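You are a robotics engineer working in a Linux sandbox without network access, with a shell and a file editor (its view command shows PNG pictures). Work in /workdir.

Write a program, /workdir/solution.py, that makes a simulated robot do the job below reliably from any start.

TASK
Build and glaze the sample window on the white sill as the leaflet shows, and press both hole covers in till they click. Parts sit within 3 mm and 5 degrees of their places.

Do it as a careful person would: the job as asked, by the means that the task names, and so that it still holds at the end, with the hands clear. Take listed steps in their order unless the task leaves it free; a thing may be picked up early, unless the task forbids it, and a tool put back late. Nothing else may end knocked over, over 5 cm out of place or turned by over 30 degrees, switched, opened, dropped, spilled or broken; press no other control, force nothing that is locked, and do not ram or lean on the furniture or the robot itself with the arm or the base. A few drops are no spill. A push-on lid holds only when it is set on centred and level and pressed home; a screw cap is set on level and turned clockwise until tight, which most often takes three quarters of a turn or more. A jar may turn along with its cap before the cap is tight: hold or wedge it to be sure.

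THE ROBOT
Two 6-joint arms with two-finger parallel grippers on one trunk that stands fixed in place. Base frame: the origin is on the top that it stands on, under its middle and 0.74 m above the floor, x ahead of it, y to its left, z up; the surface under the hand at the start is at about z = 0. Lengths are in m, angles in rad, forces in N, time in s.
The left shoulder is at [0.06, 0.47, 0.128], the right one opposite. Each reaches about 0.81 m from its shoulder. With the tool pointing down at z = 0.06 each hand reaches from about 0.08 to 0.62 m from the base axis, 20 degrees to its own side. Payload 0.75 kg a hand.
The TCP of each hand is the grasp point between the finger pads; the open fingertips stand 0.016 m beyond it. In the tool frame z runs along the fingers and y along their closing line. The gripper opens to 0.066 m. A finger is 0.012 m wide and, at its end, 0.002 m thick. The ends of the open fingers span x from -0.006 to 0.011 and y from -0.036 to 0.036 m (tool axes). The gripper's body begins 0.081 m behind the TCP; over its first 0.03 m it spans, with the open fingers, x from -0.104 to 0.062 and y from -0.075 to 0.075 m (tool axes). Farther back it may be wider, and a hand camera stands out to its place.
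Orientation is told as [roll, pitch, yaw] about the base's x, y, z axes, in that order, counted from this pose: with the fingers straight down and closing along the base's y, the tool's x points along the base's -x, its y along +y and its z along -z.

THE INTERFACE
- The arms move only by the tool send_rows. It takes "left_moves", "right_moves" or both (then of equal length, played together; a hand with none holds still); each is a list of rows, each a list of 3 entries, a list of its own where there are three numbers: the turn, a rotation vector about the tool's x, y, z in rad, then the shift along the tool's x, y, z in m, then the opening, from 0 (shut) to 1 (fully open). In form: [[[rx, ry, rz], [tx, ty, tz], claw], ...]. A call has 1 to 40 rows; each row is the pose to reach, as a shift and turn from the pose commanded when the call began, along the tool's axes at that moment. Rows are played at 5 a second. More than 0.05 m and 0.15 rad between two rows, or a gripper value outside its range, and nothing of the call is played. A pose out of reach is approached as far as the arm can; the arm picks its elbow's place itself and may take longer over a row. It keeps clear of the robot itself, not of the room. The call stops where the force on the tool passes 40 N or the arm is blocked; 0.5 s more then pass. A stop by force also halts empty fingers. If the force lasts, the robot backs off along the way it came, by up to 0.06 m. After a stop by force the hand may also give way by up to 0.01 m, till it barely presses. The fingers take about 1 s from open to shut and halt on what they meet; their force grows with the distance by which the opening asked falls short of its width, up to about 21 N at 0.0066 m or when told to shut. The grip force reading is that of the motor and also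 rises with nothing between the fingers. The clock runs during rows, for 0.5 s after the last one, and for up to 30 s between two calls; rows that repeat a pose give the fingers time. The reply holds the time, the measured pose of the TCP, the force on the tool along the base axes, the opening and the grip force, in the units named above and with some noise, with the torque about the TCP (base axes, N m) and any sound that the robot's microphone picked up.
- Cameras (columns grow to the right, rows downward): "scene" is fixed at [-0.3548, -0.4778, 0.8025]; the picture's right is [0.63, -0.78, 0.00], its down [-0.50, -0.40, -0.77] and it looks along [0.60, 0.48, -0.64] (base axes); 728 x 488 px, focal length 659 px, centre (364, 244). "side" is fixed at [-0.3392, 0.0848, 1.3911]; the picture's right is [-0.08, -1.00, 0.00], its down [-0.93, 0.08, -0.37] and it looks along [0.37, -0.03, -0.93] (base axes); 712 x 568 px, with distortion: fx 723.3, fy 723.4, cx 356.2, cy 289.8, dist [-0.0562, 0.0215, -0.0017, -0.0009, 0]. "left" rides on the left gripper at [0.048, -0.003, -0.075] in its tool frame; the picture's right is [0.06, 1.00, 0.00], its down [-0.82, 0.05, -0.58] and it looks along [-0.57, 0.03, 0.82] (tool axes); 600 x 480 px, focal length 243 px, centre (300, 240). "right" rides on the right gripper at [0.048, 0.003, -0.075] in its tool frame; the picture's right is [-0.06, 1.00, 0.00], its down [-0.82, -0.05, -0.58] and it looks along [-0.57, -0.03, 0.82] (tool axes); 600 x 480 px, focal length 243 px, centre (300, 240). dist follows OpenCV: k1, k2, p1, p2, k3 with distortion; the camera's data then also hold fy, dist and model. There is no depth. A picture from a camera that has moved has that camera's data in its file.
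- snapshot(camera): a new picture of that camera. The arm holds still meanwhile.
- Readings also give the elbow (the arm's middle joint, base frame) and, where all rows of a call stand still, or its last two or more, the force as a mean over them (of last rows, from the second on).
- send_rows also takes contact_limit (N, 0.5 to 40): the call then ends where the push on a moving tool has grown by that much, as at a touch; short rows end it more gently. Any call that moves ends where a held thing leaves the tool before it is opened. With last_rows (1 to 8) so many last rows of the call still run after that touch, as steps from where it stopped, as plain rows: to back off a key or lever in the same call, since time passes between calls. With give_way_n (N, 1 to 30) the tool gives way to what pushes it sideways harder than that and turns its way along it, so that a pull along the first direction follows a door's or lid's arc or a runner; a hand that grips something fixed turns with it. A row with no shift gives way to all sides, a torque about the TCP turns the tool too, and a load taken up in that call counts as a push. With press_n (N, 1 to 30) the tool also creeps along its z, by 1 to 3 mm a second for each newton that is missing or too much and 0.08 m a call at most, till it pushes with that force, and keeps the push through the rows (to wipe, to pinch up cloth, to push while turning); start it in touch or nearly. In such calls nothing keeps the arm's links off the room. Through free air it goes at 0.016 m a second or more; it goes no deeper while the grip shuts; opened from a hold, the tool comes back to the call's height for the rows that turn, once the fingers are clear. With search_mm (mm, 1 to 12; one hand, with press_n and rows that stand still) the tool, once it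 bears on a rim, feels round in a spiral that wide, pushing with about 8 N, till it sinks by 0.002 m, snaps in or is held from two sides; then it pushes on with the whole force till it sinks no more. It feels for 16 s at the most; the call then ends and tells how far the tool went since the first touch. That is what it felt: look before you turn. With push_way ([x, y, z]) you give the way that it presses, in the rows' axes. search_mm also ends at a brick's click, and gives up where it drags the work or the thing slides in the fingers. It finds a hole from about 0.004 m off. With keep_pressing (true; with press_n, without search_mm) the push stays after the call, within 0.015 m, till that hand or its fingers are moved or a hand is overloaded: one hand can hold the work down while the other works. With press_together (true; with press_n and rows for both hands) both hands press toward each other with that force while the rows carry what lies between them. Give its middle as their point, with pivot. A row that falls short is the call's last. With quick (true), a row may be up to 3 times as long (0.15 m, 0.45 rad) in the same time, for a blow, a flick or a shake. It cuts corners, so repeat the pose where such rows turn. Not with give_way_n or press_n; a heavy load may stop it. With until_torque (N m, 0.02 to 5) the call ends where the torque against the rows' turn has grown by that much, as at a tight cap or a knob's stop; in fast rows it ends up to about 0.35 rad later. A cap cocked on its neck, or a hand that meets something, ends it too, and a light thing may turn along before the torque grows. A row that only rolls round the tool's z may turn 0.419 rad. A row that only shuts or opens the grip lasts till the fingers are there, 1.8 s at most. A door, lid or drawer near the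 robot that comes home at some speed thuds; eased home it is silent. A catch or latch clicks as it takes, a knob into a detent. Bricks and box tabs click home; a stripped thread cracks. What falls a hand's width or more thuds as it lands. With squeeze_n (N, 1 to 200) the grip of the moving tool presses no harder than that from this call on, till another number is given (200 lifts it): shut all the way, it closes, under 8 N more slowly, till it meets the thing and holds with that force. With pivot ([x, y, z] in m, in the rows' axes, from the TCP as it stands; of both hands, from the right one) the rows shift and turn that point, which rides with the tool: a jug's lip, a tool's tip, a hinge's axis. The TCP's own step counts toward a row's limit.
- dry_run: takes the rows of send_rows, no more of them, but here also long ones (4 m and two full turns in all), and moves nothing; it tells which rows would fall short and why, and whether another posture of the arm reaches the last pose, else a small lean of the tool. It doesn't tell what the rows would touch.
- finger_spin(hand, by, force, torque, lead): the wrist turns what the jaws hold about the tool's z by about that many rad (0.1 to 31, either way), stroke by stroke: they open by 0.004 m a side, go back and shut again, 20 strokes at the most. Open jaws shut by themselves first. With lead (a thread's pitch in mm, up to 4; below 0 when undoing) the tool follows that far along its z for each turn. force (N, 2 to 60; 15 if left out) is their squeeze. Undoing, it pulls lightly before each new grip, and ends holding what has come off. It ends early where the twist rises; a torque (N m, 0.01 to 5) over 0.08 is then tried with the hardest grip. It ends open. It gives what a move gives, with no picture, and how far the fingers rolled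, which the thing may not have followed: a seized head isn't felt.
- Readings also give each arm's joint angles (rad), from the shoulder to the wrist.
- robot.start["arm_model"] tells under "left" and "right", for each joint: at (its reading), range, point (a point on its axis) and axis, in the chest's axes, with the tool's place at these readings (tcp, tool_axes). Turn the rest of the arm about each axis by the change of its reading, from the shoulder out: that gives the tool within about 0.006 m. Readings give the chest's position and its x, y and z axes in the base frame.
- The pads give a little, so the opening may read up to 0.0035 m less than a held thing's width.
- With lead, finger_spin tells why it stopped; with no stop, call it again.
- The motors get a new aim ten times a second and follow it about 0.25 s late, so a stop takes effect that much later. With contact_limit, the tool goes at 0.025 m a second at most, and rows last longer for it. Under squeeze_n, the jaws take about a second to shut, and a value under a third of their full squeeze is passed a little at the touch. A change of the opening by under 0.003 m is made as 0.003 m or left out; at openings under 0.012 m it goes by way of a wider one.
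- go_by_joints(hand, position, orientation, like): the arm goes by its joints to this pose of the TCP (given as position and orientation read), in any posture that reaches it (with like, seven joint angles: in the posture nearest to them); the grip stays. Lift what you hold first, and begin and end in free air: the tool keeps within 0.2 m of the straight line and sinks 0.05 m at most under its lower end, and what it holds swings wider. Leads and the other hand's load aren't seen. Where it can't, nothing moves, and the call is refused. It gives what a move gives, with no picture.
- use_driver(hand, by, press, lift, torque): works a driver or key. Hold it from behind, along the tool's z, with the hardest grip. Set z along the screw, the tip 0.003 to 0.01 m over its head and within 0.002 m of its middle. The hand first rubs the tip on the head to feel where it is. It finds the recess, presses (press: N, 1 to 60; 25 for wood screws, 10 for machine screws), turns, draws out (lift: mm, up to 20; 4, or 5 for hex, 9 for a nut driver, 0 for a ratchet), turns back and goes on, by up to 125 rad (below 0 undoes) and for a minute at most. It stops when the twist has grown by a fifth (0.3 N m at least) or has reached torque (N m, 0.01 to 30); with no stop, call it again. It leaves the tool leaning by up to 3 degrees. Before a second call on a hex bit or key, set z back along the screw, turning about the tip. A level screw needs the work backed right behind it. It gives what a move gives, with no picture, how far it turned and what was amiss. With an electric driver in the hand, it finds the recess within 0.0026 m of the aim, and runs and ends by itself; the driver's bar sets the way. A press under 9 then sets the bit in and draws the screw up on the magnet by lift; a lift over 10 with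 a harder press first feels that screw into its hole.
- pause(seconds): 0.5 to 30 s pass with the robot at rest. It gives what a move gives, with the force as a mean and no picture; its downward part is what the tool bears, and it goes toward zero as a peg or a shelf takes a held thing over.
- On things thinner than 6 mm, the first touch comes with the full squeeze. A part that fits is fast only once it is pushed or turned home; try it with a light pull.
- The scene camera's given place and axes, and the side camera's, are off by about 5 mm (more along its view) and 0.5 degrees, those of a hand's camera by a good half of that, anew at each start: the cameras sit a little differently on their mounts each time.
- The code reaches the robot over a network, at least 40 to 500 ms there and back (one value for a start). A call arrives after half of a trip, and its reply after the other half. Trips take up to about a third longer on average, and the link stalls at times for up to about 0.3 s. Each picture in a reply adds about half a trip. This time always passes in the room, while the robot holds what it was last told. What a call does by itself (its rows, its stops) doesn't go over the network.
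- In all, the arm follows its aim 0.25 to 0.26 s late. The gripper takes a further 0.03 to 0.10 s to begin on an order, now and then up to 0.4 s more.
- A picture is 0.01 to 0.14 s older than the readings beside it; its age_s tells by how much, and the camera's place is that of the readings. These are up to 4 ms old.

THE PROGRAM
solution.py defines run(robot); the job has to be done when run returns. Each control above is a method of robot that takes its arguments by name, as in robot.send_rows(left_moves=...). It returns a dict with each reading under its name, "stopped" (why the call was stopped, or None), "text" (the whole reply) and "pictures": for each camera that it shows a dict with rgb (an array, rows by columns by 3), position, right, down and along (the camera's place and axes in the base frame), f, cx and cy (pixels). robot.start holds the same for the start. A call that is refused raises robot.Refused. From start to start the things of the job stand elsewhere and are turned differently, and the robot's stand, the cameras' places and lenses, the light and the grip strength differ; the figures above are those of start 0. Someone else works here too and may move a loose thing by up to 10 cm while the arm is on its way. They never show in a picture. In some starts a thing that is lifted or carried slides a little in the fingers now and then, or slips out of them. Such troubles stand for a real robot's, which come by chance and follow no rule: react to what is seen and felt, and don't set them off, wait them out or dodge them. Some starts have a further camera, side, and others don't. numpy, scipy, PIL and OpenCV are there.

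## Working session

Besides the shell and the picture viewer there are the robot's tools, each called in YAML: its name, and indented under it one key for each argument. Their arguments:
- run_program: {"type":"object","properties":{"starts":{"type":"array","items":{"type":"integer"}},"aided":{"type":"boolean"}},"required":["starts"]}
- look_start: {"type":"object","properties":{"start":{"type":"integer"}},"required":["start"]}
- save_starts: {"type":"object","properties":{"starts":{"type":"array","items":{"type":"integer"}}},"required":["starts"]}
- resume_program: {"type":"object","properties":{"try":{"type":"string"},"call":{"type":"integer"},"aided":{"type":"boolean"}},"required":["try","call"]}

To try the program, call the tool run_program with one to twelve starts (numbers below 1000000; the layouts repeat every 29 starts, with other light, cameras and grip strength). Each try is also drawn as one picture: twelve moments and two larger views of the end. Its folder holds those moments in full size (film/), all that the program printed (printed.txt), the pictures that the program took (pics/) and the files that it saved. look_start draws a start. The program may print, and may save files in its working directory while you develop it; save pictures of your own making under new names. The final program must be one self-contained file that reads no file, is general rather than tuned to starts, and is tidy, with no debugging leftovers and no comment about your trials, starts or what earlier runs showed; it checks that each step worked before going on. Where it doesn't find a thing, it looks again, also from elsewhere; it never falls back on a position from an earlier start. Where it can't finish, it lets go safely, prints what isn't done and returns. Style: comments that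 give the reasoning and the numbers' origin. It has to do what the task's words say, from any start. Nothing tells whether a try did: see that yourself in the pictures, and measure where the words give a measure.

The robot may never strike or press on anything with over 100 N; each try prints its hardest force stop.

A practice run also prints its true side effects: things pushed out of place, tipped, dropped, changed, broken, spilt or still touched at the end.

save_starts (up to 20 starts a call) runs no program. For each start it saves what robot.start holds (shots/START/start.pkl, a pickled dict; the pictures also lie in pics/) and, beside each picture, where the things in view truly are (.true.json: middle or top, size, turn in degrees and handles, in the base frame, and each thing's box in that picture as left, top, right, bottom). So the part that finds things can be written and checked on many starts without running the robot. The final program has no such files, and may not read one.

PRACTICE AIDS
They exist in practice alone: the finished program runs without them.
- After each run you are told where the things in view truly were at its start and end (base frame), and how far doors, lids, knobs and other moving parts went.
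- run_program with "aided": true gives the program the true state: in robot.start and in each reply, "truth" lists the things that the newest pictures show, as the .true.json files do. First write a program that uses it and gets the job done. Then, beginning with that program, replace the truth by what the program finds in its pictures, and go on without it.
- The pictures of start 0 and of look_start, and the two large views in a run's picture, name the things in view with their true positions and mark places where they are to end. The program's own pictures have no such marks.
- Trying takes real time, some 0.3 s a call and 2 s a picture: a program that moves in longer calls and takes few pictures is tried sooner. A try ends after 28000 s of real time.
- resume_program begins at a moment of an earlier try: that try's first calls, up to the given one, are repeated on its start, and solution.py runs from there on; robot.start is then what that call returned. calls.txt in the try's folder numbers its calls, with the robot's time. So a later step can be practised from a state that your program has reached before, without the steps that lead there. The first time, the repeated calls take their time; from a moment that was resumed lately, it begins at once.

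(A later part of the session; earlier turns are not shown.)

```bash
cd /workdir; ls; wc -l src/*.py; cat src/10_geom.py src/20_shapes.py
```

```text
__pycache__
a1.py
a2.py
a3.py
b1.py
b1b.py
b2.py
b3.py
b4.py
b5.py
base.py
bund.py
c1.py
cal0.py
d1.py
d2.py
d3.py
d4.py
d5.py
dev.py
e1.py
e2.py
e3.py
e4.py
ef.py
ex0.py
f1.py
full.py
geo.py
lag.py
lag2.py
lg.py
m1.py
m2.py
mon.py
msill.py
old
p1.py
pics
runs
shots
show.sh
sillfit.pkl
sillfit2.pkl
sim.py
solution.py
spy.py
src
start0
t1.py
t2.py
t3.py
t4.py
t5.py
tr.py
v
x1.py
x2.py
x3.py
x4.py
x5.py
x6.py
x7.py
x8.py
  131 src/10_geom.py
  245 src/20_shapes.py
  292 src/30_vision.py
  156 src/40_arm.py
  234 src/50_room.py
  109 src/60_calib.py
   64 src/70_survey.py
  187 src/80_plan.py
   38 src/85_places.py
  102 src/90_hands.py
 1558 total
import itertools
import re

import cv2
import numpy as np
from scipy.spatial import cKDTree
from scipy.spatial.transform import Rotation

MM = 1e-3
DEG = np.pi / 180


class Trouble(Exception):
    """A step did not work out; the text says what was seen or felt."""


# ---------------------------------------------------------------------------
# Rigid poses: 4 x 4 matrices, singly or in stacks
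# ---------------------------------------------------------------------------

def turn(axis, angle):
    """Rotation about x (0), y (1) or z (2)."""
    angle = np.asarray(angle, float)
    m = np.tile(np.eye(4), angle.shape + (1, 1))
    i, j = (axis + 1) % 3, (axis + 2) % 3
    m[..., i, i] = m[..., j, j] = np.cos(angle)
    m[..., j, i] = np.sin(angle)
    m[..., i, j] = -np.sin(angle)
    return m


def shift(x=0.0, y=0.0, z=0.0):
    offset = np.stack(np.broadcast_arrays(x, y, z), -1)
    m = np.tile(np.eye(4), offset.shape[:-1] + (1, 1))
    m[..., :3, 3] = offset
    return m


def flat_pose(x, y, yaw):
    """A pose on the table."""
    return shift(x, y) @ turn(2, yaw)


def inverse(m):
    out = np.zeros_like(m)
    out[..., :3, :3] = np.swapaxes(m[..., :3, :3], -1, -2)
    out[..., :3, 3:] = -out[..., :3, :3] @ m[..., :3, 3:]
    out[..., 3, 3] = 1
    return out


def apply(m, points):
    """Points (n x 3) under one pose, or under each pose of a stack."""
    points = np.asarray(points, float)
    if points.ndim == 1:
        return m[..., :3, :3] @ points + m[..., :3, 3]
    return points @ np.swapaxes(m[..., :3, :3], -1, -2) + m[..., None, :3, 3]


def from_twist(v):
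    """The pose for [shift, rotation vector]."""
    v = np.asarray(v, float)
    m = shift(v[..., 0], v[..., 1], v[..., 2])
    m[..., :3, :3] = Rotation.from_rotvec(v[..., 3:]).as_matrix()
    return m


def to_twist(m):
    return np.concatenate([m[..., :3, 3], Rotation.from_matrix(m[..., :3, :3]).as_rotvec()], -1)


def yaw_of(m):
    return np.arctan2(m[..., 1, 0], m[..., 0, 0])


def norm(v):
    return np.linalg.norm(v, axis=-1)


def grid(*axes):
    """All combinations of the given values, one flat array for each axis."""
    return [a.ravel() for a in np.meshgrid(*axes, indexing='ij')]


TOOL_DOWN = np.diag([-1.0, 1.0, -1.0, 1.0])     # the tool's axes at zero roll, pitch and yaw


# ---------------------------------------------------------------------------
# Kinematics. Lengths are those of robot.start["arm_model"]; the six joints are
# base, shoulder, elbow, forearm roll, wrist pitch and tool roll.
# ---------------------------------------------------------------------------

UPPER_ARM = (0.06, 0.0, 0.3)
FOREARM = 0.3
HAND_LENGTH = 0.1997        # wrist centre to TCP
# The model's joint ranges less a margin for the offsets that calibration finds. The elbow
# also stays 0.25 rad short of straight and the wrist 0.25 rad off its singular line.
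JOINT_LOW = np.array([-2.9, -1.7, 0.45, -2.0, 0.25, -2.93])
JOINT_HIGH = np.array([2.9, 1.17, 2.85, 2.0, 2.12, 2.93])


def arm_frames(shoulder, q):
    """The frames at the elbow and at the wrist centre, and the tool's pose."""
    q = np.asarray(q, float)
    elbow = shift(*shoulder) @ turn(2, q[..., 0]) @ turn(1, q[..., 1]) @ shift(*UPPER_ARM)
    wrist = elbow @ turn(1, q[..., 2]) @ shift(z=FOREARM)
    hand = wrist @ turn(2, q[..., 3]) @ turn(1, q[..., 4]) @ turn(2, q[..., 5])
    return elbow, wrist, hand @ shift(z=HAND_LENGTH)


def forward(shoulder, q):
    return arm_frames(shoulder, q)[2]


def solve_joints(shoulder, tool):
    """Elbow-up joint angles for tool poses; NaN where the wrist is out of reach."""
    wrist = tool[..., :3, 3] - tool[..., :3, 2] * HAND_LENGTH - shoulder
    upper, crank = norm(UPPER_ARM), np.arctan2(UPPER_ARM[0], UPPER_ARM[2])
    cosine = ((wrist ** 2).sum(-1) - upper ** 2 - FOREARM ** 2) / (2 * upper * FOREARM)
    bend = np.arccos(np.where(np.abs(cosine) <= 1, cosine, np.nan))
    base = np.arctan2(wrist[..., 1], wrist[..., 0])
    lean = (np.arctan2(norm(wrist[..., :2]), wrist[..., 2]) - crank
            - np.arctan2(FOREARM * np.sin(bend), upper + FOREARM * np.cos(bend)))
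    m = turn(1, -(lean + bend + crank)) @ turn(2, -base) @ tool
    return np.stack([base, lean, bend + crank, np.arctan2(m[..., 1, 2], m[..., 0, 2]),
                     np.arccos(np.clip(m[..., 2, 2], -1, 1)),
                     np.arctan2(m[..., 2, 1], -m[..., 2, 0])], -1)


def in_range(q):
    return ((q >= JOINT_LOW) & (q <= JOINT_HIGH)).all(-1)


# ---------------------------------------------------------------------------
# Shapes. All sizes are in mm and were measured by fitting these models to
# close pictures from the hand cameras. A shape stands on its own z = 0.
# ---------------------------------------------------------------------------

TABLE, RED, WOOD, BLUE, WHITE, GREY, BLACK, PLAIN = range(8)     # colour classes


def ring(points):
    return [(points[i], points[(i + 1) % len(points)]) for i in range(len(points))]


def rectangle(x0, x1, y0, y1, z):
    return ring([(x0, y0, z), (x1, y0, z), (x1, y1, z), (x0, y1, z)])


def uprights(x0, x1, y0, y1, z0, z1):
    return [((x, y, z0), (x, y, z1)) for x in (x0, x1) for y in (y0, y1)]


def circle(x, y, z, radius, corners=20):
    return [(x + radius * np.cos(a), y + radius * np.sin(a), z)
            for a in np.arange(corners) * 2 * np.pi / corners]


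def box(x0, x1, y0, y1, z0, z1):
    return [sorted((x0, x1)), sorted((y0, y1)), sorted((z0, z1))]


def box_edges(x0, x1, y0, y1, z0, z1):
    return (rectangle(x0, x1, y0, y1, z0) + rectangle(x0, x1, y0, y1, z1)
            + uprights(x0, x1, y0, y1, z0, z1))


def patch(colour, xs, ys, zs):
    """Points that should show in the given colour."""
    return [(x, y, z, colour) for x, y, z in itertools.product(xs, ys, zs)]


class Shape:
    """edges: what the fine fit looks for; solids: boxes that hide edges; marks: coloured
    points for the coarse search; bulk: boxes that the hands keep off; bodies: corner sets of
    round pieces, whose outline depends on the view."""

    def __init__(self, name, edges, solids, marks, bulk=None, bodies=(), spacing=0.009):
        self.name = name
        self.edges = np.array(edges, float).reshape(-1, 2, 3) * MM
        self.solids = np.array(solids, float).reshape(-1, 3, 2) * MM
        self.marks = np.array([m[:3] for m in marks], float) * MM
        self.colours = np.array([m[3] for m in marks], int)
        self.bodies = [np.array(b, float) * MM for b in bodies]
        if bulk is None:
            self.bulk = np.stack([self.solids[..., 0].min(0), self.solids[..., 1].max(0)], -1)[None]
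        else:
            self.bulk = np.array(bulk, float) * MM
        self.low, self.high = self.bulk[..., 0].min(0), self.bulk[..., 1].max(0)
        self.middle = (self.low + self.high) / 2
        self.corners = np.array(list(itertools.product(*zip(self.low, self.high))))
        self.skin = np.vstack([box_skin(b, spacing) for b in self.bulk])


def box_skin(bounds, spacing):
    """Points on the faces of a box, close enough that no finger passes between them."""
    axes = [np.linspace(a, b, int(np.ceil((b - a) / spacing)) + 1) for a, b in bounds]
    points = np.stack(grid(*axes), -1)
    return points[((points == bounds[:, 0]) | (points == bounds[:, 1])).any(1)]


# The sill's frame: x across it, y along it. Heights count from the table.
BOARD_TOP, SILL_TOP = 12.0, 40.2
SOCKET_Y, RECESS_Y = 178.2, (-126.1, -52.05, 52.05, 126.1)
SOCKET_DEPTH, RECESS_DEPTH = 20.0, 5.0


def make_jig():
    """The white sill, clamped on its wooden board."""
    top, rail_top, clamp_top = SILL_TOP, SILL_TOP + 7.9, BOARD_TOP + 11.6
    edges = (rectangle(-45, 45, -215, 215, BOARD_TOP) + rectangle(-18, 18, -190, 190, BOARD_TOP)
             + uprights(-18, 18, -190, 190, BOARD_TOP, top))
    bulk = [box(-45, 45, -215, 215, 0, BOARD_TOP), box(-18, 18, -190, 190, BOARD_TOP, top)]
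    solids = list(bulk)
    marks = (patch(WHITE, (-14, 0, 14), (-155, -95, -83, -25, 25, 83, 95, 155), [top])
             + patch(WOOD, (-40, -27, 27, 40), (-195, -90, -30, 30, 90, 195), [BOARD_TOP])
             + patch(WOOD, (-20, 0, 20), (-209, -200, 200, 209), [BOARD_TOP])
             + patch(TABLE, (-52, 52), range(-200, 201, 50), [0])
             + patch(TABLE, (-30, -10, 10, 30), (-223, 223), [0]))
    for y in (-SOCKET_Y, 0, SOCKET_Y):
        edges += rectangle(-14.2, 14.2, y - 8.2, y + 8.2, top)
    for y in RECESS_Y:
        edges += rectangle(-11.5, 11.5, y - 13.4, y + 13.4, top)
    for end in (-1, 1):
        edges.append(((-18, end * 190, top), (18, end * 190, top)))
        near, far = end * 22.65, end * 155.4
        for side in (-1, 1):
            outer, inner = side * 18, side * 14.65
            rail = (outer, inner, near, far)
            clamp = (outer, side * 37.9, end * 115.9, end * 164.9, BOARD_TOP, clamp_top)
            edges += rectangle(*rail, rail_top) + uprights(*rail, top, rail_top) + box_edges(*clamp)
            edges += [((inner, near, top), (inner, far, top)), ((outer, 0, top), (outer, near, top)),
                      ((outer, far, top), (outer, end * 190, top))]
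            solids += [box(*rail, top - 1, rail_top), box(*clamp)]
            bulk += [box(*rail, top, rail_top), box(*clamp)]
        marks += patch(RED, (-34, -28, -22), end * np.linspace(120, 161, 5), [clamp_top])
    return Shape('sill', edges, solids, marks, bulk)


def make_spigot():
    """16 x 28 x 46, with both ends chamfered."""
    edges = box_edges(-8, 8, -14, 14, 3.3, 42.7)
    for z, shoulder in ((0, 3.3), (46, 42.7)):
        edges += rectangle(-6, 6, -12, 12, z)
        edges += [((8 * i, 14 * j, shoulder), (6 * i, 12 * j, z)) for i in (-1, 1) for j in (-1, 1)]
    solids = [box(-8, 8, -14, 14, 3.3, 42.7), box(-6, 6, -12, 12, 0, 46)]
    return Shape('spigot', edges, solids, patch(GREY, (-5.5, 5.5), (-11, 0, 11), (4, 17, 30, 43)))


def make_block():
    """A setting block: 26 along its groove (x), 22 wide, 18 high."""
    half = [(11, 2), (11, 18), (6.9, 18), (3.75, 11.6), (3.75, 7.7)]
    profile = half + [(-y, z) for y, z in reversed(half)]
    edges = [((-13, y, z), (13, y, z)) for y, z in profile]
    for x in (-13, 13):
        edges += ring([(x, y, z) for y, z in profile])
    solids = [box(-13, 13, -11, 11, 2, 7.7), box(-11, 11, -9, 9, 0, 3)]
    for side in (-1, 1):
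        solids += [box(-13, 13, side * 11, side * 6.9, 2, 18), box(-13, 13, side * 11, side * 3.75, 2, 11.6)]
    return Shape('setting block', edges, solids, patch(BLUE, (-11, 0, 11), (-9, 9), (3, 9, 16)))


POST_HEIGHT = 104.0


def make_post(name, grooves):
    """A tube, 23.8 x 36 outside, with a glazing groove toward each side of x in grooves."""
    h, wall, lip = POST_HEIGHT, 11.9, 20.6
    back = -lip if -1 in grooves else -wall
    edges = rectangle(-8.2, 8.2, -14.2, 14.2, h) + rectangle(-8.2, 8.2, -14.2, 14.2, 0)
    solids = []
    for side in (-1, 1):
        y = side * 18
        edges += ring([(back, y, 0), (lip, y, 0), (lip, y, h), (back, y, h)])
        solids += [box(side * 8.2, side * wall, -18, 18, 0, h), box(-wall, wall, side * 14.2, y, 0, h)]
        if side not in grooves:
            edges += [((side * wall, -18, z), (side * wall, 18, z)) for z in (0, h)]
            continue
        inner, outer = side * wall, side * lip
        edges += [((inner, -6.9, h), (inner, 6.9, h)), ((inner, -3.8, 0), (inner, 3.8, 0))]
        for s in (-1, 1):
            face = [(s * 18, h), (s * 6.9, h), (s * 3.8, h - 6), (s * 3.8, 0), (s * 18, 0)]
            edges += ring([(outer, *p) for p in face])[:-1]
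            edges += [((inner, *p), (outer, *p)) for p in face[1:4]]
            solids += [box(side * 8.2, outer, s * 6.9, s * 18, 0, h),
                       box(side * 8.2, outer, s * 3.8, s * 18, 0, h - 6)]
    marks = patch(PLAIN, (back + 3, lip - 3), (-15, 15), np.linspace(4, h - 3, 7))
    return Shape(name, edges, solids, marks)


PANE_HEIGHT = 98.0


def make_pane(name):
    size = (-75.4, 75.4, -2.75, 2.75, 0, PANE_HEIGHT)
    return Shape(name, box_edges(*size), [box(*size)], patch(BLUE, range(-70, 71, 20), [0], (40, 65, 93)))


RAIL_TOP, RAIL_SHOULDER, HOLE_X = 37.0, 15.0, 178.0


def make_rail():
    size = (-190, 190, -18, 18, RAIL_SHOULDER, RAIL_TOP)
    edges = rectangle(*size[:4], RAIL_TOP) + uprights(*size)
    solids = [box(*size)]
    for x in (-SOCKET_Y, 0, SOCKET_Y):
        peg = (x - 8, x + 8, -14, 14, 5, RAIL_SHOULDER)
        edges += uprights(*peg) + rectangle(*peg[:5]) + rectangle(x - 5, x + 5, -11, 11, 0)
        solids += [box(*peg), box(x - 5, x + 5, -11, 11, 0, 5)]
    for end in (-1, 1):
        edges += ring(circle(end * HOLE_X, 0, RAIL_TOP, 6.35, 12))
        edges.append(((end * 190, -18, RAIL_SHOULDER), (end * 190, 18, RAIL_SHOULDER)))
        for side in (-18, 18):
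            lip = [(0, RAIL_SHOULDER), (23, RAIL_SHOULDER), (23, 7), (155, 7), (155, RAIL_SHOULDER),
                   (190, RAIL_SHOULDER)]
            edges += ring([(end * x, side, z) for x, z in lip])[:-1]
            solids.append(box(end * 23, end * 155, side, side * 0.22, 7, RAIL_SHOULDER + 1))
    marks = (patch(WHITE, np.linspace(-160, 160, 9), (-14, 14), [RAIL_TOP])
             + patch(WHITE, (-186, 186), (-14, -10, 10, 14), [RAIL_TOP]))
    return Shape('head rail', edges, solids, marks)


def make_cover():
    head = circle(0, 0, 16, 9) + circle(0, 0, 14.5, 10.5) + circle(0, 0, 10, 10.5)
    stem = circle(0, 0, 10, 5.8) + circle(0, 0, 0, 5.8)
    return Shape('hole cover', [], [box(-7, 7, -7, 7, 10, 16)], patch(BLACK, (-6, 0, 6), (-6, 0, 6), [13]),
                 [box(-10.5, 10.5, -10.5, 10.5, 0, 16)], [head, stem])


RACK_SLOT_X, RACK_FLOOR = 30.0, 6.0


def make_rack():
    """The wooden block whose two slots run along y."""
    size = (-50, 50, -60, 60, 0, 30)
    marks = (patch(WOOD, (-45, -15, 0, 15, 45), (-55, -20, 20, 55), [30])
             + patch(TABLE, (-58, 58), (-50, 0, 50), [0]) + patch(TABLE, (-15, 0, 15), (-68, 68), [0]))
    return Shape('rack', box_edges(*size), [box(*size)], marks)


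def make_leaflet():
    """A card, 420 wide and 265 high, that leans back by 30 degrees from its foot at x = 0."""
    lean = np.tan(30 * DEG)
    edges = ring([(0, -210, 2), (0, 210, 2), (265 * lean, 210, 265), (265 * lean, -210, 265)])
    marks = patch(TABLE, [-8], range(-200, 201, 40), [0])
    for z in (6, 50, 100, 150, 200, 255):
        marks += patch(PLAIN, [z * lean], (-203, -120, -40, 40, 120, 203), [z])
    steps = [box(z * lean, 193, -210, 210, z, z + 13.25) for z in np.arange(20) * 13.25]
    return Shape('leaflet', edges, [box(160, 193, -210, 210, 0, 3)], marks, steps, spacing=0.03)


def make_stand():
    """The robot's own trunk and the feet of its arms, in the base frame."""
    bulk = [box(-55, 55, -40, 40, 0, 90), box(-40, 40, -55, 55, 0, 90)]
    bulk += [box(-0.3 * z - 45, -0.3 * z + 40, -40, 40, z, z + 70) for z in range(90, 500, 70)]
    for y in (-470, 470):
        bulk += [box(-140, 160, y - 45, y + 45, 0, 13), box(-10, 130, y - 75, y + 75, 0, 13),
                 box(15, 105, y - 100, y + 100, 0, 13), box(-130, 120, y - 30, y + 30, 0, 160),
                 box(-130, 105, y - 48, y + 48, 0, 160), box(30, 90, y - 60, y + 60, 0, 160)]
    return Shape('trunk', [], bulk, [], bulk, spacing=0.02)


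JIG, SPIGOT, BLOCK, RAIL, COVER = make_jig(), make_spigot(), make_block(), make_rail(), make_cover()
STILE, MULLION = make_post('stile', [1]), make_post('mullion', [-1, 1])
GREEN_PANE, BLUE_PANE = make_pane('green pane'), make_pane('blue pane')
RACK, LEAFLET, STAND = make_rack(), make_leaflet(), make_stand()


def joined(parts):
    """One shape of several (shape, pose) that stand square to one another."""
    def moved(name):
        return np.vstack([np.sort(apply(pose, getattr(shape, name).transpose(0, 2, 1)), 1).transpose(0, 2, 1)
                          for shape, pose in parts]) / MM

    edges = np.vstack([apply(pose, shape.edges) for shape, pose in parts]) / MM
    return Shape('window', edges, moved('solids'), [], moved('bulk'))
```

```bash
cd /workdir; cat src/30_vision.py src/40_arm.py
```

```text
# ---------------------------------------------------------------------------
# Pictures
# ---------------------------------------------------------------------------

# Corners of a finger's outline in the tool frame, y counted outward from the pad: the tip's
# near and far corner, a point up the inner edge and one up the outer edge.
FINGER_CORNERS = np.array([[8.21, 0.65, 16.62], [-1.17, -0.07, 14.73],
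                           [-24.62, 6.47, -50.0], [16.47, 19.38, -25.0]]) * MM


def finger_corners(gap, side):
    return (FINGER_CORNERS + [0, gap / 2, 0]) * [1, side, 1]


def ramp(value, zero, one):
    return np.clip((value - zero) / (one - zero), 0, 1)


def given_pose(picture):
    axes = np.array([picture['right'], picture['down'], picture['along']], float).T
    pose = shift(*picture['position'])
    pose[:3, :3] = Rotation.from_matrix(axes).as_matrix()
    return pose


class View:
    """One picture, as a pinhole camera would have taken it."""

    def __init__(self, picture, arm=None):
        self.rgb = np.ascontiguousarray(picture['rgb'], np.uint8)
        self.focal = picture['f']
        self.centre = np.array([picture['cx'], picture['cy']]) - 0.5    # pixel i spans i .. i + 1
        if picture.get('dist') is not None:
            lens = np.array([[self.focal, 0, self.centre[0]], [0, self.focal, self.centre[1]], [0, 0, 1]])
            self.rgb = cv2.undistort(self.rgb, lens, np.asarray(picture['dist'], float))
        self.size = np.array(self.rgb.shape[1::-1])
        self.given = given_pose(picture)
        self.arm = arm
        self.free = np.pad(np.ones(self.size[::-1] - 8, bool), 4)       # pixels that show the room
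        self._classes = None
        if arm is not None:
            self.joints, self.gap = arm.joints_for_camera(self.given), arm.gap
            self.mask_fingers()

    @property
    def pose(self):
        """Where the camera was, by the arm's present calibration."""
        if self.arm is None:
            return self.given
        return forward(self.arm.shoulder, self.joints + self.arm.offsets) @ self.arm.mount

    def project(self, points):
        """Pixels for points in the camera's frame."""
        return points[..., :2] / np.maximum(points[..., 2:], 1e-3) * self.focal + self.centre

    def pixels(self, points):
        """Rows, columns and whether the picture shows the room there."""
        uv = np.clip(self.project(points), 0, self.size - 1).round().astype(int)
        rows, columns = uv[..., 1], uv[..., 0]
        return rows, columns, self.free[rows, columns] & (points[..., 2] > 0.02)

    def mask_fingers(self):
        mask = np.pad(np.zeros(self.size[::-1] - 2, np.uint8), 1, constant_values=1)
        for side in (-1, 1):
            near, far, inner, outer = finger_corners(self.gap, side)
            outline = [outer + [0, side * 0.15, 0], outer, near, far, inner]
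            uv = self.project(apply(inverse(self.arm.mount), outline))
            uv[-1] = uv[-2] + (uv[-1] - uv[-2]) * 2     # the inner edge runs on out of the picture
            cv2.fillPoly(mask, [np.vstack([uv, [uv[0, 0], uv[-1, 1]]]).round().astype(np.int32)], 1)
        mask[-25:] = 1      # the gripper's body may show along the lower border
        self.free = cv2.dilate(mask, np.ones((7, 7), np.uint8)) == 0

    def tone(self):
        """Near-logarithmic brightness, so that edges count alike in light and shade."""
        return np.log(self.rgb.astype(np.float32) + 25) * 100

    @property
    def classes(self):
        """How well each pixel fits each colour class, 0 to 255."""
        if self._classes is None:
            self._classes = self.classify()
        return self._classes

    def classify(self):
        light = np.log(cv2.GaussianBlur(self.rgb.astype(np.float32), (0, 0), 0.7) + 4)
        green, yellow = light[..., 1] - light[..., 0], light[..., 1] - light[..., 2]
        bright = light[..., 1]
        # The green table is the white balance: it reads 0.42 and 0.14 where grey reads 0 and 0.
        table = self.free & (green > 0.25) & (yellow > -0.05) & (yellow < 0.4) & (bright > 3.7)
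        if table.sum() > 2000:
            green = green - np.clip(np.median(green[table]) - 0.42, -0.12, 0.12)
            yellow = yellow - np.clip(np.median(yellow[table]) - 0.16, -0.12, 0.12)
        bright = bright - (np.median(bright[table]) if table.sum() > 2000 else 4.7)
        plain = ramp(green, 0.25, 0.17) * ramp(green, -0.3, -0.2) * ramp(np.abs(yellow), 0.28, 0.18)
        maps = [None] * 8
        maps[TABLE] = ramp(green, 0.17, 0.25) * ramp(yellow, -0.14, -0.04)
        maps[RED] = ramp(green, -0.5, -0.7)
        maps[WOOD] = ramp(green, -0.02, -0.12) * ramp(green, -0.7, -0.5) * ramp(yellow, 0.15, 0.25)
        maps[BLUE] = ramp(yellow, -0.12, -0.26) * ramp(green, 0.1, 0.25)
        maps[WHITE] = plain * ramp(bright, -0.3, 0.1)
        maps[GREY] = plain * ramp(bright, -1.2, -0.9)
        maps[BLACK] = plain * ramp(bright, -0.2, -0.55)
        maps[PLAIN] = plain
        return (np.array(maps) * 255).astype(np.uint8)


def hidden(points, eye, boxes, shrink=0.15 * MM):
    """Whether the line from each point to the eye passes through one of the boxes."""
    way = eye - points
    way = np.where(np.abs(way) < 1e-9, 1e-9, way)[:, None]
    a = (boxes[None, :, :, 0] + shrink - points[:, None]) / way
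    b = (boxes[None, :, :, 1] - shrink - points[:, None]) / way
    enter, leave = np.minimum(a, b).max(2), np.maximum(a, b).min(2)
    return ((leave > enter) & (leave > 0) & (enter < 1)).any(1)


def blocked(points, eye, blockers):
    """Whether other things, given as (shape, pose), stand between the points and the eye."""
    out = np.zeros(len(points), bool)
    for shape, pose in blockers:
        back = inverse(pose)
        out |= hidden(apply(back, points), apply(back, eye), shape.bulk, -0.5 * MM)
    return out


def colour_score(view, shape, poses, keep=slice(None)):
    """For poses in the camera's frame: the share of marks in the right colour less the share
    in a wrong one. Marks that can't be seen count for nothing."""
    rows, columns, seen = view.pixels(apply(poses, shape.marks[keep]))
    return (seen * (view.classes[shape.colours[keep], rows, columns] / 127.5 - 1)).mean(-1)


def climb(score, start, spread, rounds=7, count=250):
    """Maximise a rough score by sampling ever closer round the best tenth of the samples."""
    random = np.random.default_rng(0)
    middle, spread = np.array(start, float), np.array(spread, float)
    for _ in range(rounds):
        tries = middle + spread * random.standard_normal((count, len(middle)))
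        tries[0] = middle
        best = tries[np.argsort(-score(tries))[:count // 10]]
        middle, spread = best.mean(0), 0.75 * best.std(0) + 0.25 * spread
    return middle, float(score(middle[None])[0])


# ---------------------------------------------------------------------------
# Fitting a shape's edges to pictures
# ---------------------------------------------------------------------------

def outline_edges(view, shape, pose):
    """The shape's own edges, and the outlines that its round pieces have in this view."""
    edges, earlier = [shape.edges], []
    for body in shape.bodies:
        uv = view.project(apply(pose, body)).astype(np.float32)
        hull = cv2.convexHull(uv, returnPoints=False)[:, 0]
        pairs = np.stack([hull, np.roll(hull, -1)], 1)
        keep = [all(cv2.pointPolygonTest(other, tuple(map(float, uv[pair].mean(0))), True) < -0.5
                    for other in earlier) for pair in pairs]
        edges.append(body[pairs[keep]])
        earlier.append(uv[hull])
    return np.concatenate(edges)


def edge_samples(view, camera, shape, pose, blockers=(), spacing=4.0):
    """Visible points on the shape's edges, with their pixels and the edges' normals there."""
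    seen_as = inverse(camera) @ pose
    edges = outline_edges(view, shape, seen_as)
    way = edges[:, 1] - edges[:, 0]
    ends = [np.clip(view.project(apply(seen_as, edges[:, i])), -300, 900) for i in (0, 1)]
    counts = np.maximum((norm(ends[1] - ends[0]) / spacing).round().astype(int), 1)
    edge = np.repeat(np.arange(len(edges)), counts)
    along = (np.arange(len(edge)) - np.repeat(np.cumsum(counts) - counts, counts) + 0.5) / counts[edge]
    points, way = edges[edge, 0] + along[:, None] * way[edge], way[edge]
    keep = view.pixels(apply(seen_as, points))[2]
    points, way = points[keep], way[keep]
    keep = ~hidden(points, inverse(seen_as)[:3, 3], shape.solids)
    points, way = points[keep], way[keep]
    keep = ~blocked(apply(pose, points), camera[:3, 3], blockers)
    points, way = points[keep], way[keep]
    uv = view.project(apply(seen_as, points))
    step = view.project(apply(seen_as, points + 1e-3 * way)) - uv
    return points, uv, np.stack([-step[:, 1], step[:, 0]], 1) / (norm(step)[:, None] + 1e-12)


def cross_sections(tone, uv, normals, reach):
    """The picture's slope across each edge, in half pixels from -reach to reach."""
    steps = np.arange(-reach - 1, reach + 1.01, 0.5)
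    tangents = normals[:, ::-1] * [1, -1]
    section = 0
    for aside in (-1.5, -0.5, 0.5, 1.5):
        at = (uv[:, None] + steps[:, None] * normals[:, None] + aside * tangents[:, None]).astype(np.float32)
        section = section + cv2.remap(tone, at[..., 0], at[..., 1], cv2.INTER_CUBIC,
                                      borderMode=cv2.BORDER_REPLICATE) / 4
    return steps[1:-1], section[:, 2:] - section[:, :-2]


def best_peak(steps, slope, reach):
    """Offset and strength of the strongest slope, with nearer ones preferred."""
    inner = slope[:, 1:-1]
    peak = (inner >= slope[:, :-2]) & (inner > slope[:, 2:]) & (inner > 3)      # 3: above the grain
    merit = np.where(peak, np.sqrt(np.abs(inner)) * np.exp(-0.5 * (steps[1:-1] / (0.7 * reach)) ** 2), 0)
    i, j = np.arange(len(slope)), merit.argmax(1) + 1
    a, b, c = slope[i, j - 1], slope[i, j], slope[i, j + 1]
    offset = steps[j] + np.clip(0.25 * (a - c) / np.minimum(a - 2 * b + c, -1e-6), -0.5, 0.5)
    return offset, np.where(merit.max(1) > 0, b, 0)


def twist_jacobian(view, frame, points, normals):
    """Pixels along the normals for a twist about frame (its pose in the camera's frame)."""
    depth = points[:, 2:]
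    pull = np.hstack([normals / depth, -(normals * points[:, :2]).sum(1)[:, None] / depth ** 2]) * view.focal
    return np.hstack([pull @ frame[:3, :3], np.cross(points - frame[:3, 3], pull) @ frame[:3, :3]])


class Fit:
    """pose; information about a twist in the fit's frame; support: the share of the visible
    edge that was found; found: how many samples that is."""

    def __init__(self, pose, information, support, found):
        self.pose, self.information, self.support, self.found = pose, information, support, found


def fit_edges(shape, pose, sights, frame, sigma, reaches=(6, 4, 3, 2), blockers=()):
    """Move the pose till the shape's edges lie on the pictures' edges.

    sights are (view, camera pose). The pose is expected to be right to sigma, as a twist about
    frame. Each round searches reach pixels to both sides of every edge."""
    tones = [view.tone() for view, _ in sights]
    prior = np.diag(1 / np.asarray(sigma, float) ** 2)
    held, twist = inverse(frame) @ pose, np.zeros(6)
    for reach in reaches:
        matches = []
        for (view, camera), tone in zip(sights, tones):
            points, uv, normals = edge_samples(view, camera, shape, pose, blockers)
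            if len(points):
                steps, slope = cross_sections(tone, uv, normals, reach)
                offset, strength = best_peak(steps, np.sqrt((slope ** 2).mean(2)), reach)
                matches.append((view, inverse(camera), points, uv + offset[:, None] * normals, normals, strength))
        if not matches:
            return Fit(pose, np.zeros((6, 6)), 0.0, 0.0)
        strength = np.concatenate([m[5] for m in matches])
        for _ in range(4):
            moved = frame @ shift(*twist[:3])
            jacobian, misses = [], []
            for view, back, points, goal, normals, _ in matches:
                seen = apply(back @ pose, points)
                jacobian.append(twist_jacobian(view, back @ moved, seen, normals))
                misses.append(((view.project(seen) - goal) * normals).sum(1))
            jacobian, misses = np.vstack(jacobian), np.concatenate(misses)
            # Neighbouring samples err alike, so each counts as if it were good to reach / 2 pixels.
            weight = np.minimum(strength / 12, 1) / (1 + (4 * misses / reach) ** 2) * (2 / reach) ** 2
            information = jacobian.T @ (jacobian * weight[:, None])
            twist = twist - np.linalg.solve(information + prior, jacobian.T @ (weight * misses) + prior @ twist)
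            pose = frame @ from_twist(twist) @ held
    hits = np.minimum(strength / 8, 1) * np.exp(-0.5 * (misses / 0.7) ** 2)
    return Fit(pose, information, float(hits.mean()), float(hits.sum()))


def fit_mount(view, mount):
    """The camera's true place on the hand, from where the dark, open fingers show."""
    edges = []
    for side in (-1, 1):
        near, far, inner, outer = finger_corners(view.gap, side)
        # Each edge runs so that its normal points away from the finger.
        edges += [pair[::side] for pair in ((near, far), (far, inner), (outer, near))]
    points = np.vstack([np.linspace(a, b, int(norm(b - a) / MM) + 2)[1:-1] for a, b in edges])
    ways = np.vstack([np.tile(b - a, (int(norm(b - a) / MM), 1)) for a, b in edges])
    tone = view.tone().mean(2)
    # For the wide search the brightness is capped, which leaves the fingers' outline as the
    # only strong edge.
    capped = np.minimum(tone, np.median(tone[~view.free]) + 55)
    prior = np.diag(1 / np.array([2.5 * MM] * 3 + [0.004] * 3) ** 2)    # the stated mounting errors
    twist = np.zeros(6)
    for reach in (20, 14, 10, 6, 4, 3, 2, 2):
        back = from_twist(twist) @ inverse(mount)
        uv = view.project(apply(back, points))
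        step = view.project(apply(back, points + 1e-3 * ways)) - uv
        normals = np.stack([-step[:, 1], step[:, 0]], 1) / norm(step)[:, None]
        sections = cross_sections(capped if reach > 3 else tone, uv, normals, reach)
        offset, strength = best_peak(*sections, 10 * reach)
        strength = strength * ((uv > 3) & (uv < view.size - 4)).all(1)
        goal = uv + offset[:, None] * normals
        for _ in range(3):
            seen = apply(from_twist(twist) @ inverse(mount), points)
            misses = ((view.project(seen) - goal) * normals).sum(1)
            jacobian = twist_jacobian(view, np.eye(4), seen, normals)
            weight = np.minimum(strength / 12, 1) / (1 + (4 * misses / reach) ** 2) * (2 / reach) ** 2
            information = jacobian.T @ (jacobian * weight[:, None])
            twist = twist - np.linalg.solve(information + prior, jacobian.T @ (weight * misses) + prior @ twist)
    hits = (strength > 6) & (np.abs(misses) < 0.7)
    return Fit(mount @ inverse(from_twist(twist)), information / 10 + prior, hits.mean(), hits.sum())


# ---------------------------------------------------------------------------
# The arms
# ---------------------------------------------------------------------------

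FULL_GAP = 0.066
# The hand cameras' nominal places in the tool frame, as the start pictures give them.
MOUNTS = {'left': from_twist([0.0476, -0.0028, -0.0755, -0.4901, -0.4616, 1.4592]),
          'right': from_twist([0.0476, 0.0028, -0.0755, -0.4691, -0.4981, 1.5740])}


class Link:
    """The robot, with its newest readings."""

    def __init__(self, robot):
        self.robot, self.readings = robot, robot.start

    def call(self, name, **arguments):
        try:
            reply = getattr(self.robot, name)(**arguments)
        except self.robot.Refused as refusal:
            raise Trouble(f'{name} was refused: {refusal}') from refusal
        if 'left_position' in reply:
            self.readings = reply
        return reply


class Arm:
    """One arm. Poses and joints are true ones unless they are called read or aim: the true
    joints are the read ones plus offsets, which calibration finds."""

    def __init__(self, link, side):
        self.link, self.side = link, side
        start = link.robot.start
        self.shoulder = np.add(start['chest position'], start['arm_model'][side]['point'][1]).round(3)
        self.offsets = np.zeros(6)
        self.mount = MOUNTS[side]
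        # A picture's camera place differs from the tool's reading by a fixed shift.
        seen = given_pose(start['pictures'][side]) @ inverse(MOUNTS[side])
        self.camera_bias = shift(*(self.read_pose() - seen)[:3, 3])
        self.aim = self.read_joints()
        self.lead = np.zeros(6)         # how much of the dead band the aim has taken up
        self.opening = FULL_GAP
        self.holding = None

    def reading(self, name):
        return self.link.readings[f'{self.side}_{name}']

    @property
    def gap(self):
        return self.reading('finger_gap')

    def read_pose(self):
        pose = shift(*self.reading('position'))
        pose[:3, :3] = Rotation.from_euler('xyz', self.reading('orientation')).as_matrix()
        return pose @ TOOL_DOWN

    def read_joints(self):
        q = solve_joints(self.shoulder, self.read_pose())
        if np.isnan(q).any():       # fully stretched: the coarser joint readings will do
            q = np.array(self.reading('joint angles'))[[0, 1, 3, 4, 5, 6]]
            q = q * ([-1, 1, 1, -1, 1, -1] if self.side == 'left' else 1)
        return q

    def joints_for_camera(self, camera):
        q = solve_joints(self.shoulder, self.camera_bias @ camera @ inverse(MOUNTS[self.side]))
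        return self.read_joints() if np.isnan(q).any() else q

    def joints(self):
        return self.read_joints() + self.offsets

    def pose(self):
        return forward(self.shoulder, self.joints())

    def solve(self, tool):
        return solve_joints(self.shoulder, tool)

    def look(self):
        return View(self.link.call('snapshot', camera=self.side)['pictures'][self.side], self)

    def dead_band(self):
        """How far each joint's aim must lead it before friction lets it move (rad), from the lag
        in the readings. The shoulder's friction grows with its load, so with the reach."""
        reach = norm((apply(self.pose(), [0, 0, -HAND_LENGTH]) - self.shoulder)[:2])
        return np.array([2.5, 4 + 19 * reach, 6.0, 3.0, 3.5, 2.5]) * 1e-3

    def rows(self, aims):
        poses = inverse(forward(self.shoulder, self.aim)) @ forward(self.shoulder, aims)
        claw = float(np.clip(self.opening / FULL_GAP, 0, 1))
        return [[twist[3:].tolist(), twist[:3].tolist(), claw] for twist in to_twist(poses)]

    def play(self, aims, **options):
        """Send rows of aimed joints; tells why the robot stopped, if it did."""
        for first in range(0, len(aims), 40):
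            part = np.array(aims[first:first + 40])
            before = self.read_joints()
            reply = self.link.call('send_rows', **{f'{self.side}_moves': self.rows(part)}, **options)
            if reply['stopped'] or 'out of reach' in reply['text']:
                self.aim, self.lead = self.read_joints(), np.zeros(6)
                return reply['stopped'] or 'out of reach'
            asked, moved = part[-1] - self.aim, self.read_joints() - before
            lead, band = self.lead + asked - moved, self.dead_band()
            sliding = (np.abs(moved) > 0.003) & (moved * asked > 0.6 * asked ** 2)
            self.aim, self.lead = part[-1], np.where(sliding, np.clip(lead, -band, band), lead)
        return None

    def allowed(self, goal):
        """Whether the robot, which keeps its own distance from its body, would go down to this pose."""
        over = self.solve(shift(z=np.array([0.2, 0.1, 0])) @ goal) - self.offsets
        if np.isnan(over).any():
            return False
        aims = np.vstack([np.linspace(self.aim, over[0], 14)[1:], over[1:]])
        reply = self.link.call('dry_run', **{f'{self.side}_moves': self.rows(aims)})
        short = re.search(r'fall short: row ([\d, ]+)', reply['text'])
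        return not short or str(len(aims)) not in re.findall(r'\d+', short.group(1))

    def follow(self, path, speed=0.03):
        """Move through these joints with at most speed metres a row, easing in and out."""
        path = np.vstack([self.aim, np.asarray(path) - self.offsets])
        fine = np.vstack([np.linspace(a, b, 8, endpoint=False) for a, b in zip(path, path[1:])] + [path[-1]])
        poses = forward(self.shoulder, fine)
        steps = to_twist(inverse(poses[:-1]) @ poses[1:])
        # A row may turn 0.15 rad; 0.12 leaves room for the bends between the fine steps.
        rows = np.maximum.reduce([norm(steps[:, :3]) / speed, norm(steps[:, 3:]) / 0.12,
                                  np.abs(np.diff(fine, axis=0)).max(1) / 0.12]) + 1e-6
        along = np.r_[0, np.cumsum(rows)]
        for count in range(1, 400):
            pace = np.minimum(np.minimum(np.arange(1, count + 1), np.arange(count, 0, -1)) / 2.5, 1)
            if pace.sum() >= along[-1]:
                break
        marks = np.cumsum(pace) / pace.sum() * along[-1]
        return self.play(np.stack([np.interp(marks, along, fine[:, j]) for j in range(6)], 1))

    def grip(self, opening):
        """Take the strain off the joints, so that the hand stays put, then move the fingers."""
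        self.play([self.aim - self.lead])
        self.opening = float(np.clip(opening, 0, FULL_GAP))
        self.play([self.aim])

    def glide(self, goal, point=(0, 0, 0), pace=0.008, **options):
        """Straight to goal from where the hand has got to, with each joint's dead band made up for.

        A small turn is left out, and only point (in the tool frame) is brought to its place: the
        wrist joints stick and jump by 0.005 rad and more, which upsets more than such a turn."""
        pose, q = self.pose(), self.joints()
        if norm(to_twist(goal @ inverse(pose))[3:]) < 0.012:
            goal = shift(*(apply(goal, point) - apply(pose, point))) @ pose
        twist = to_twist(inverse(pose) @ goal)
        count = int(max(norm(twist[:3]) / pace, norm(twist[3:]) / 0.06)) + 1
        steps = self.solve(pose @ from_twist(np.linspace(0, twist, count + 1)[1:])) - q
        if np.isnan(steps).any() or np.abs(np.diff(steps, axis=0, prepend=0)).max() > 0.4:
            return 'out of reach'
        way = np.sign(steps)
        steps += way * np.maximum(self.dead_band() - way * self.lead, 0) * ramp(np.abs(steps), 3e-4, 1.2e-3)
        return self.play(self.aim + steps, **options)
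```

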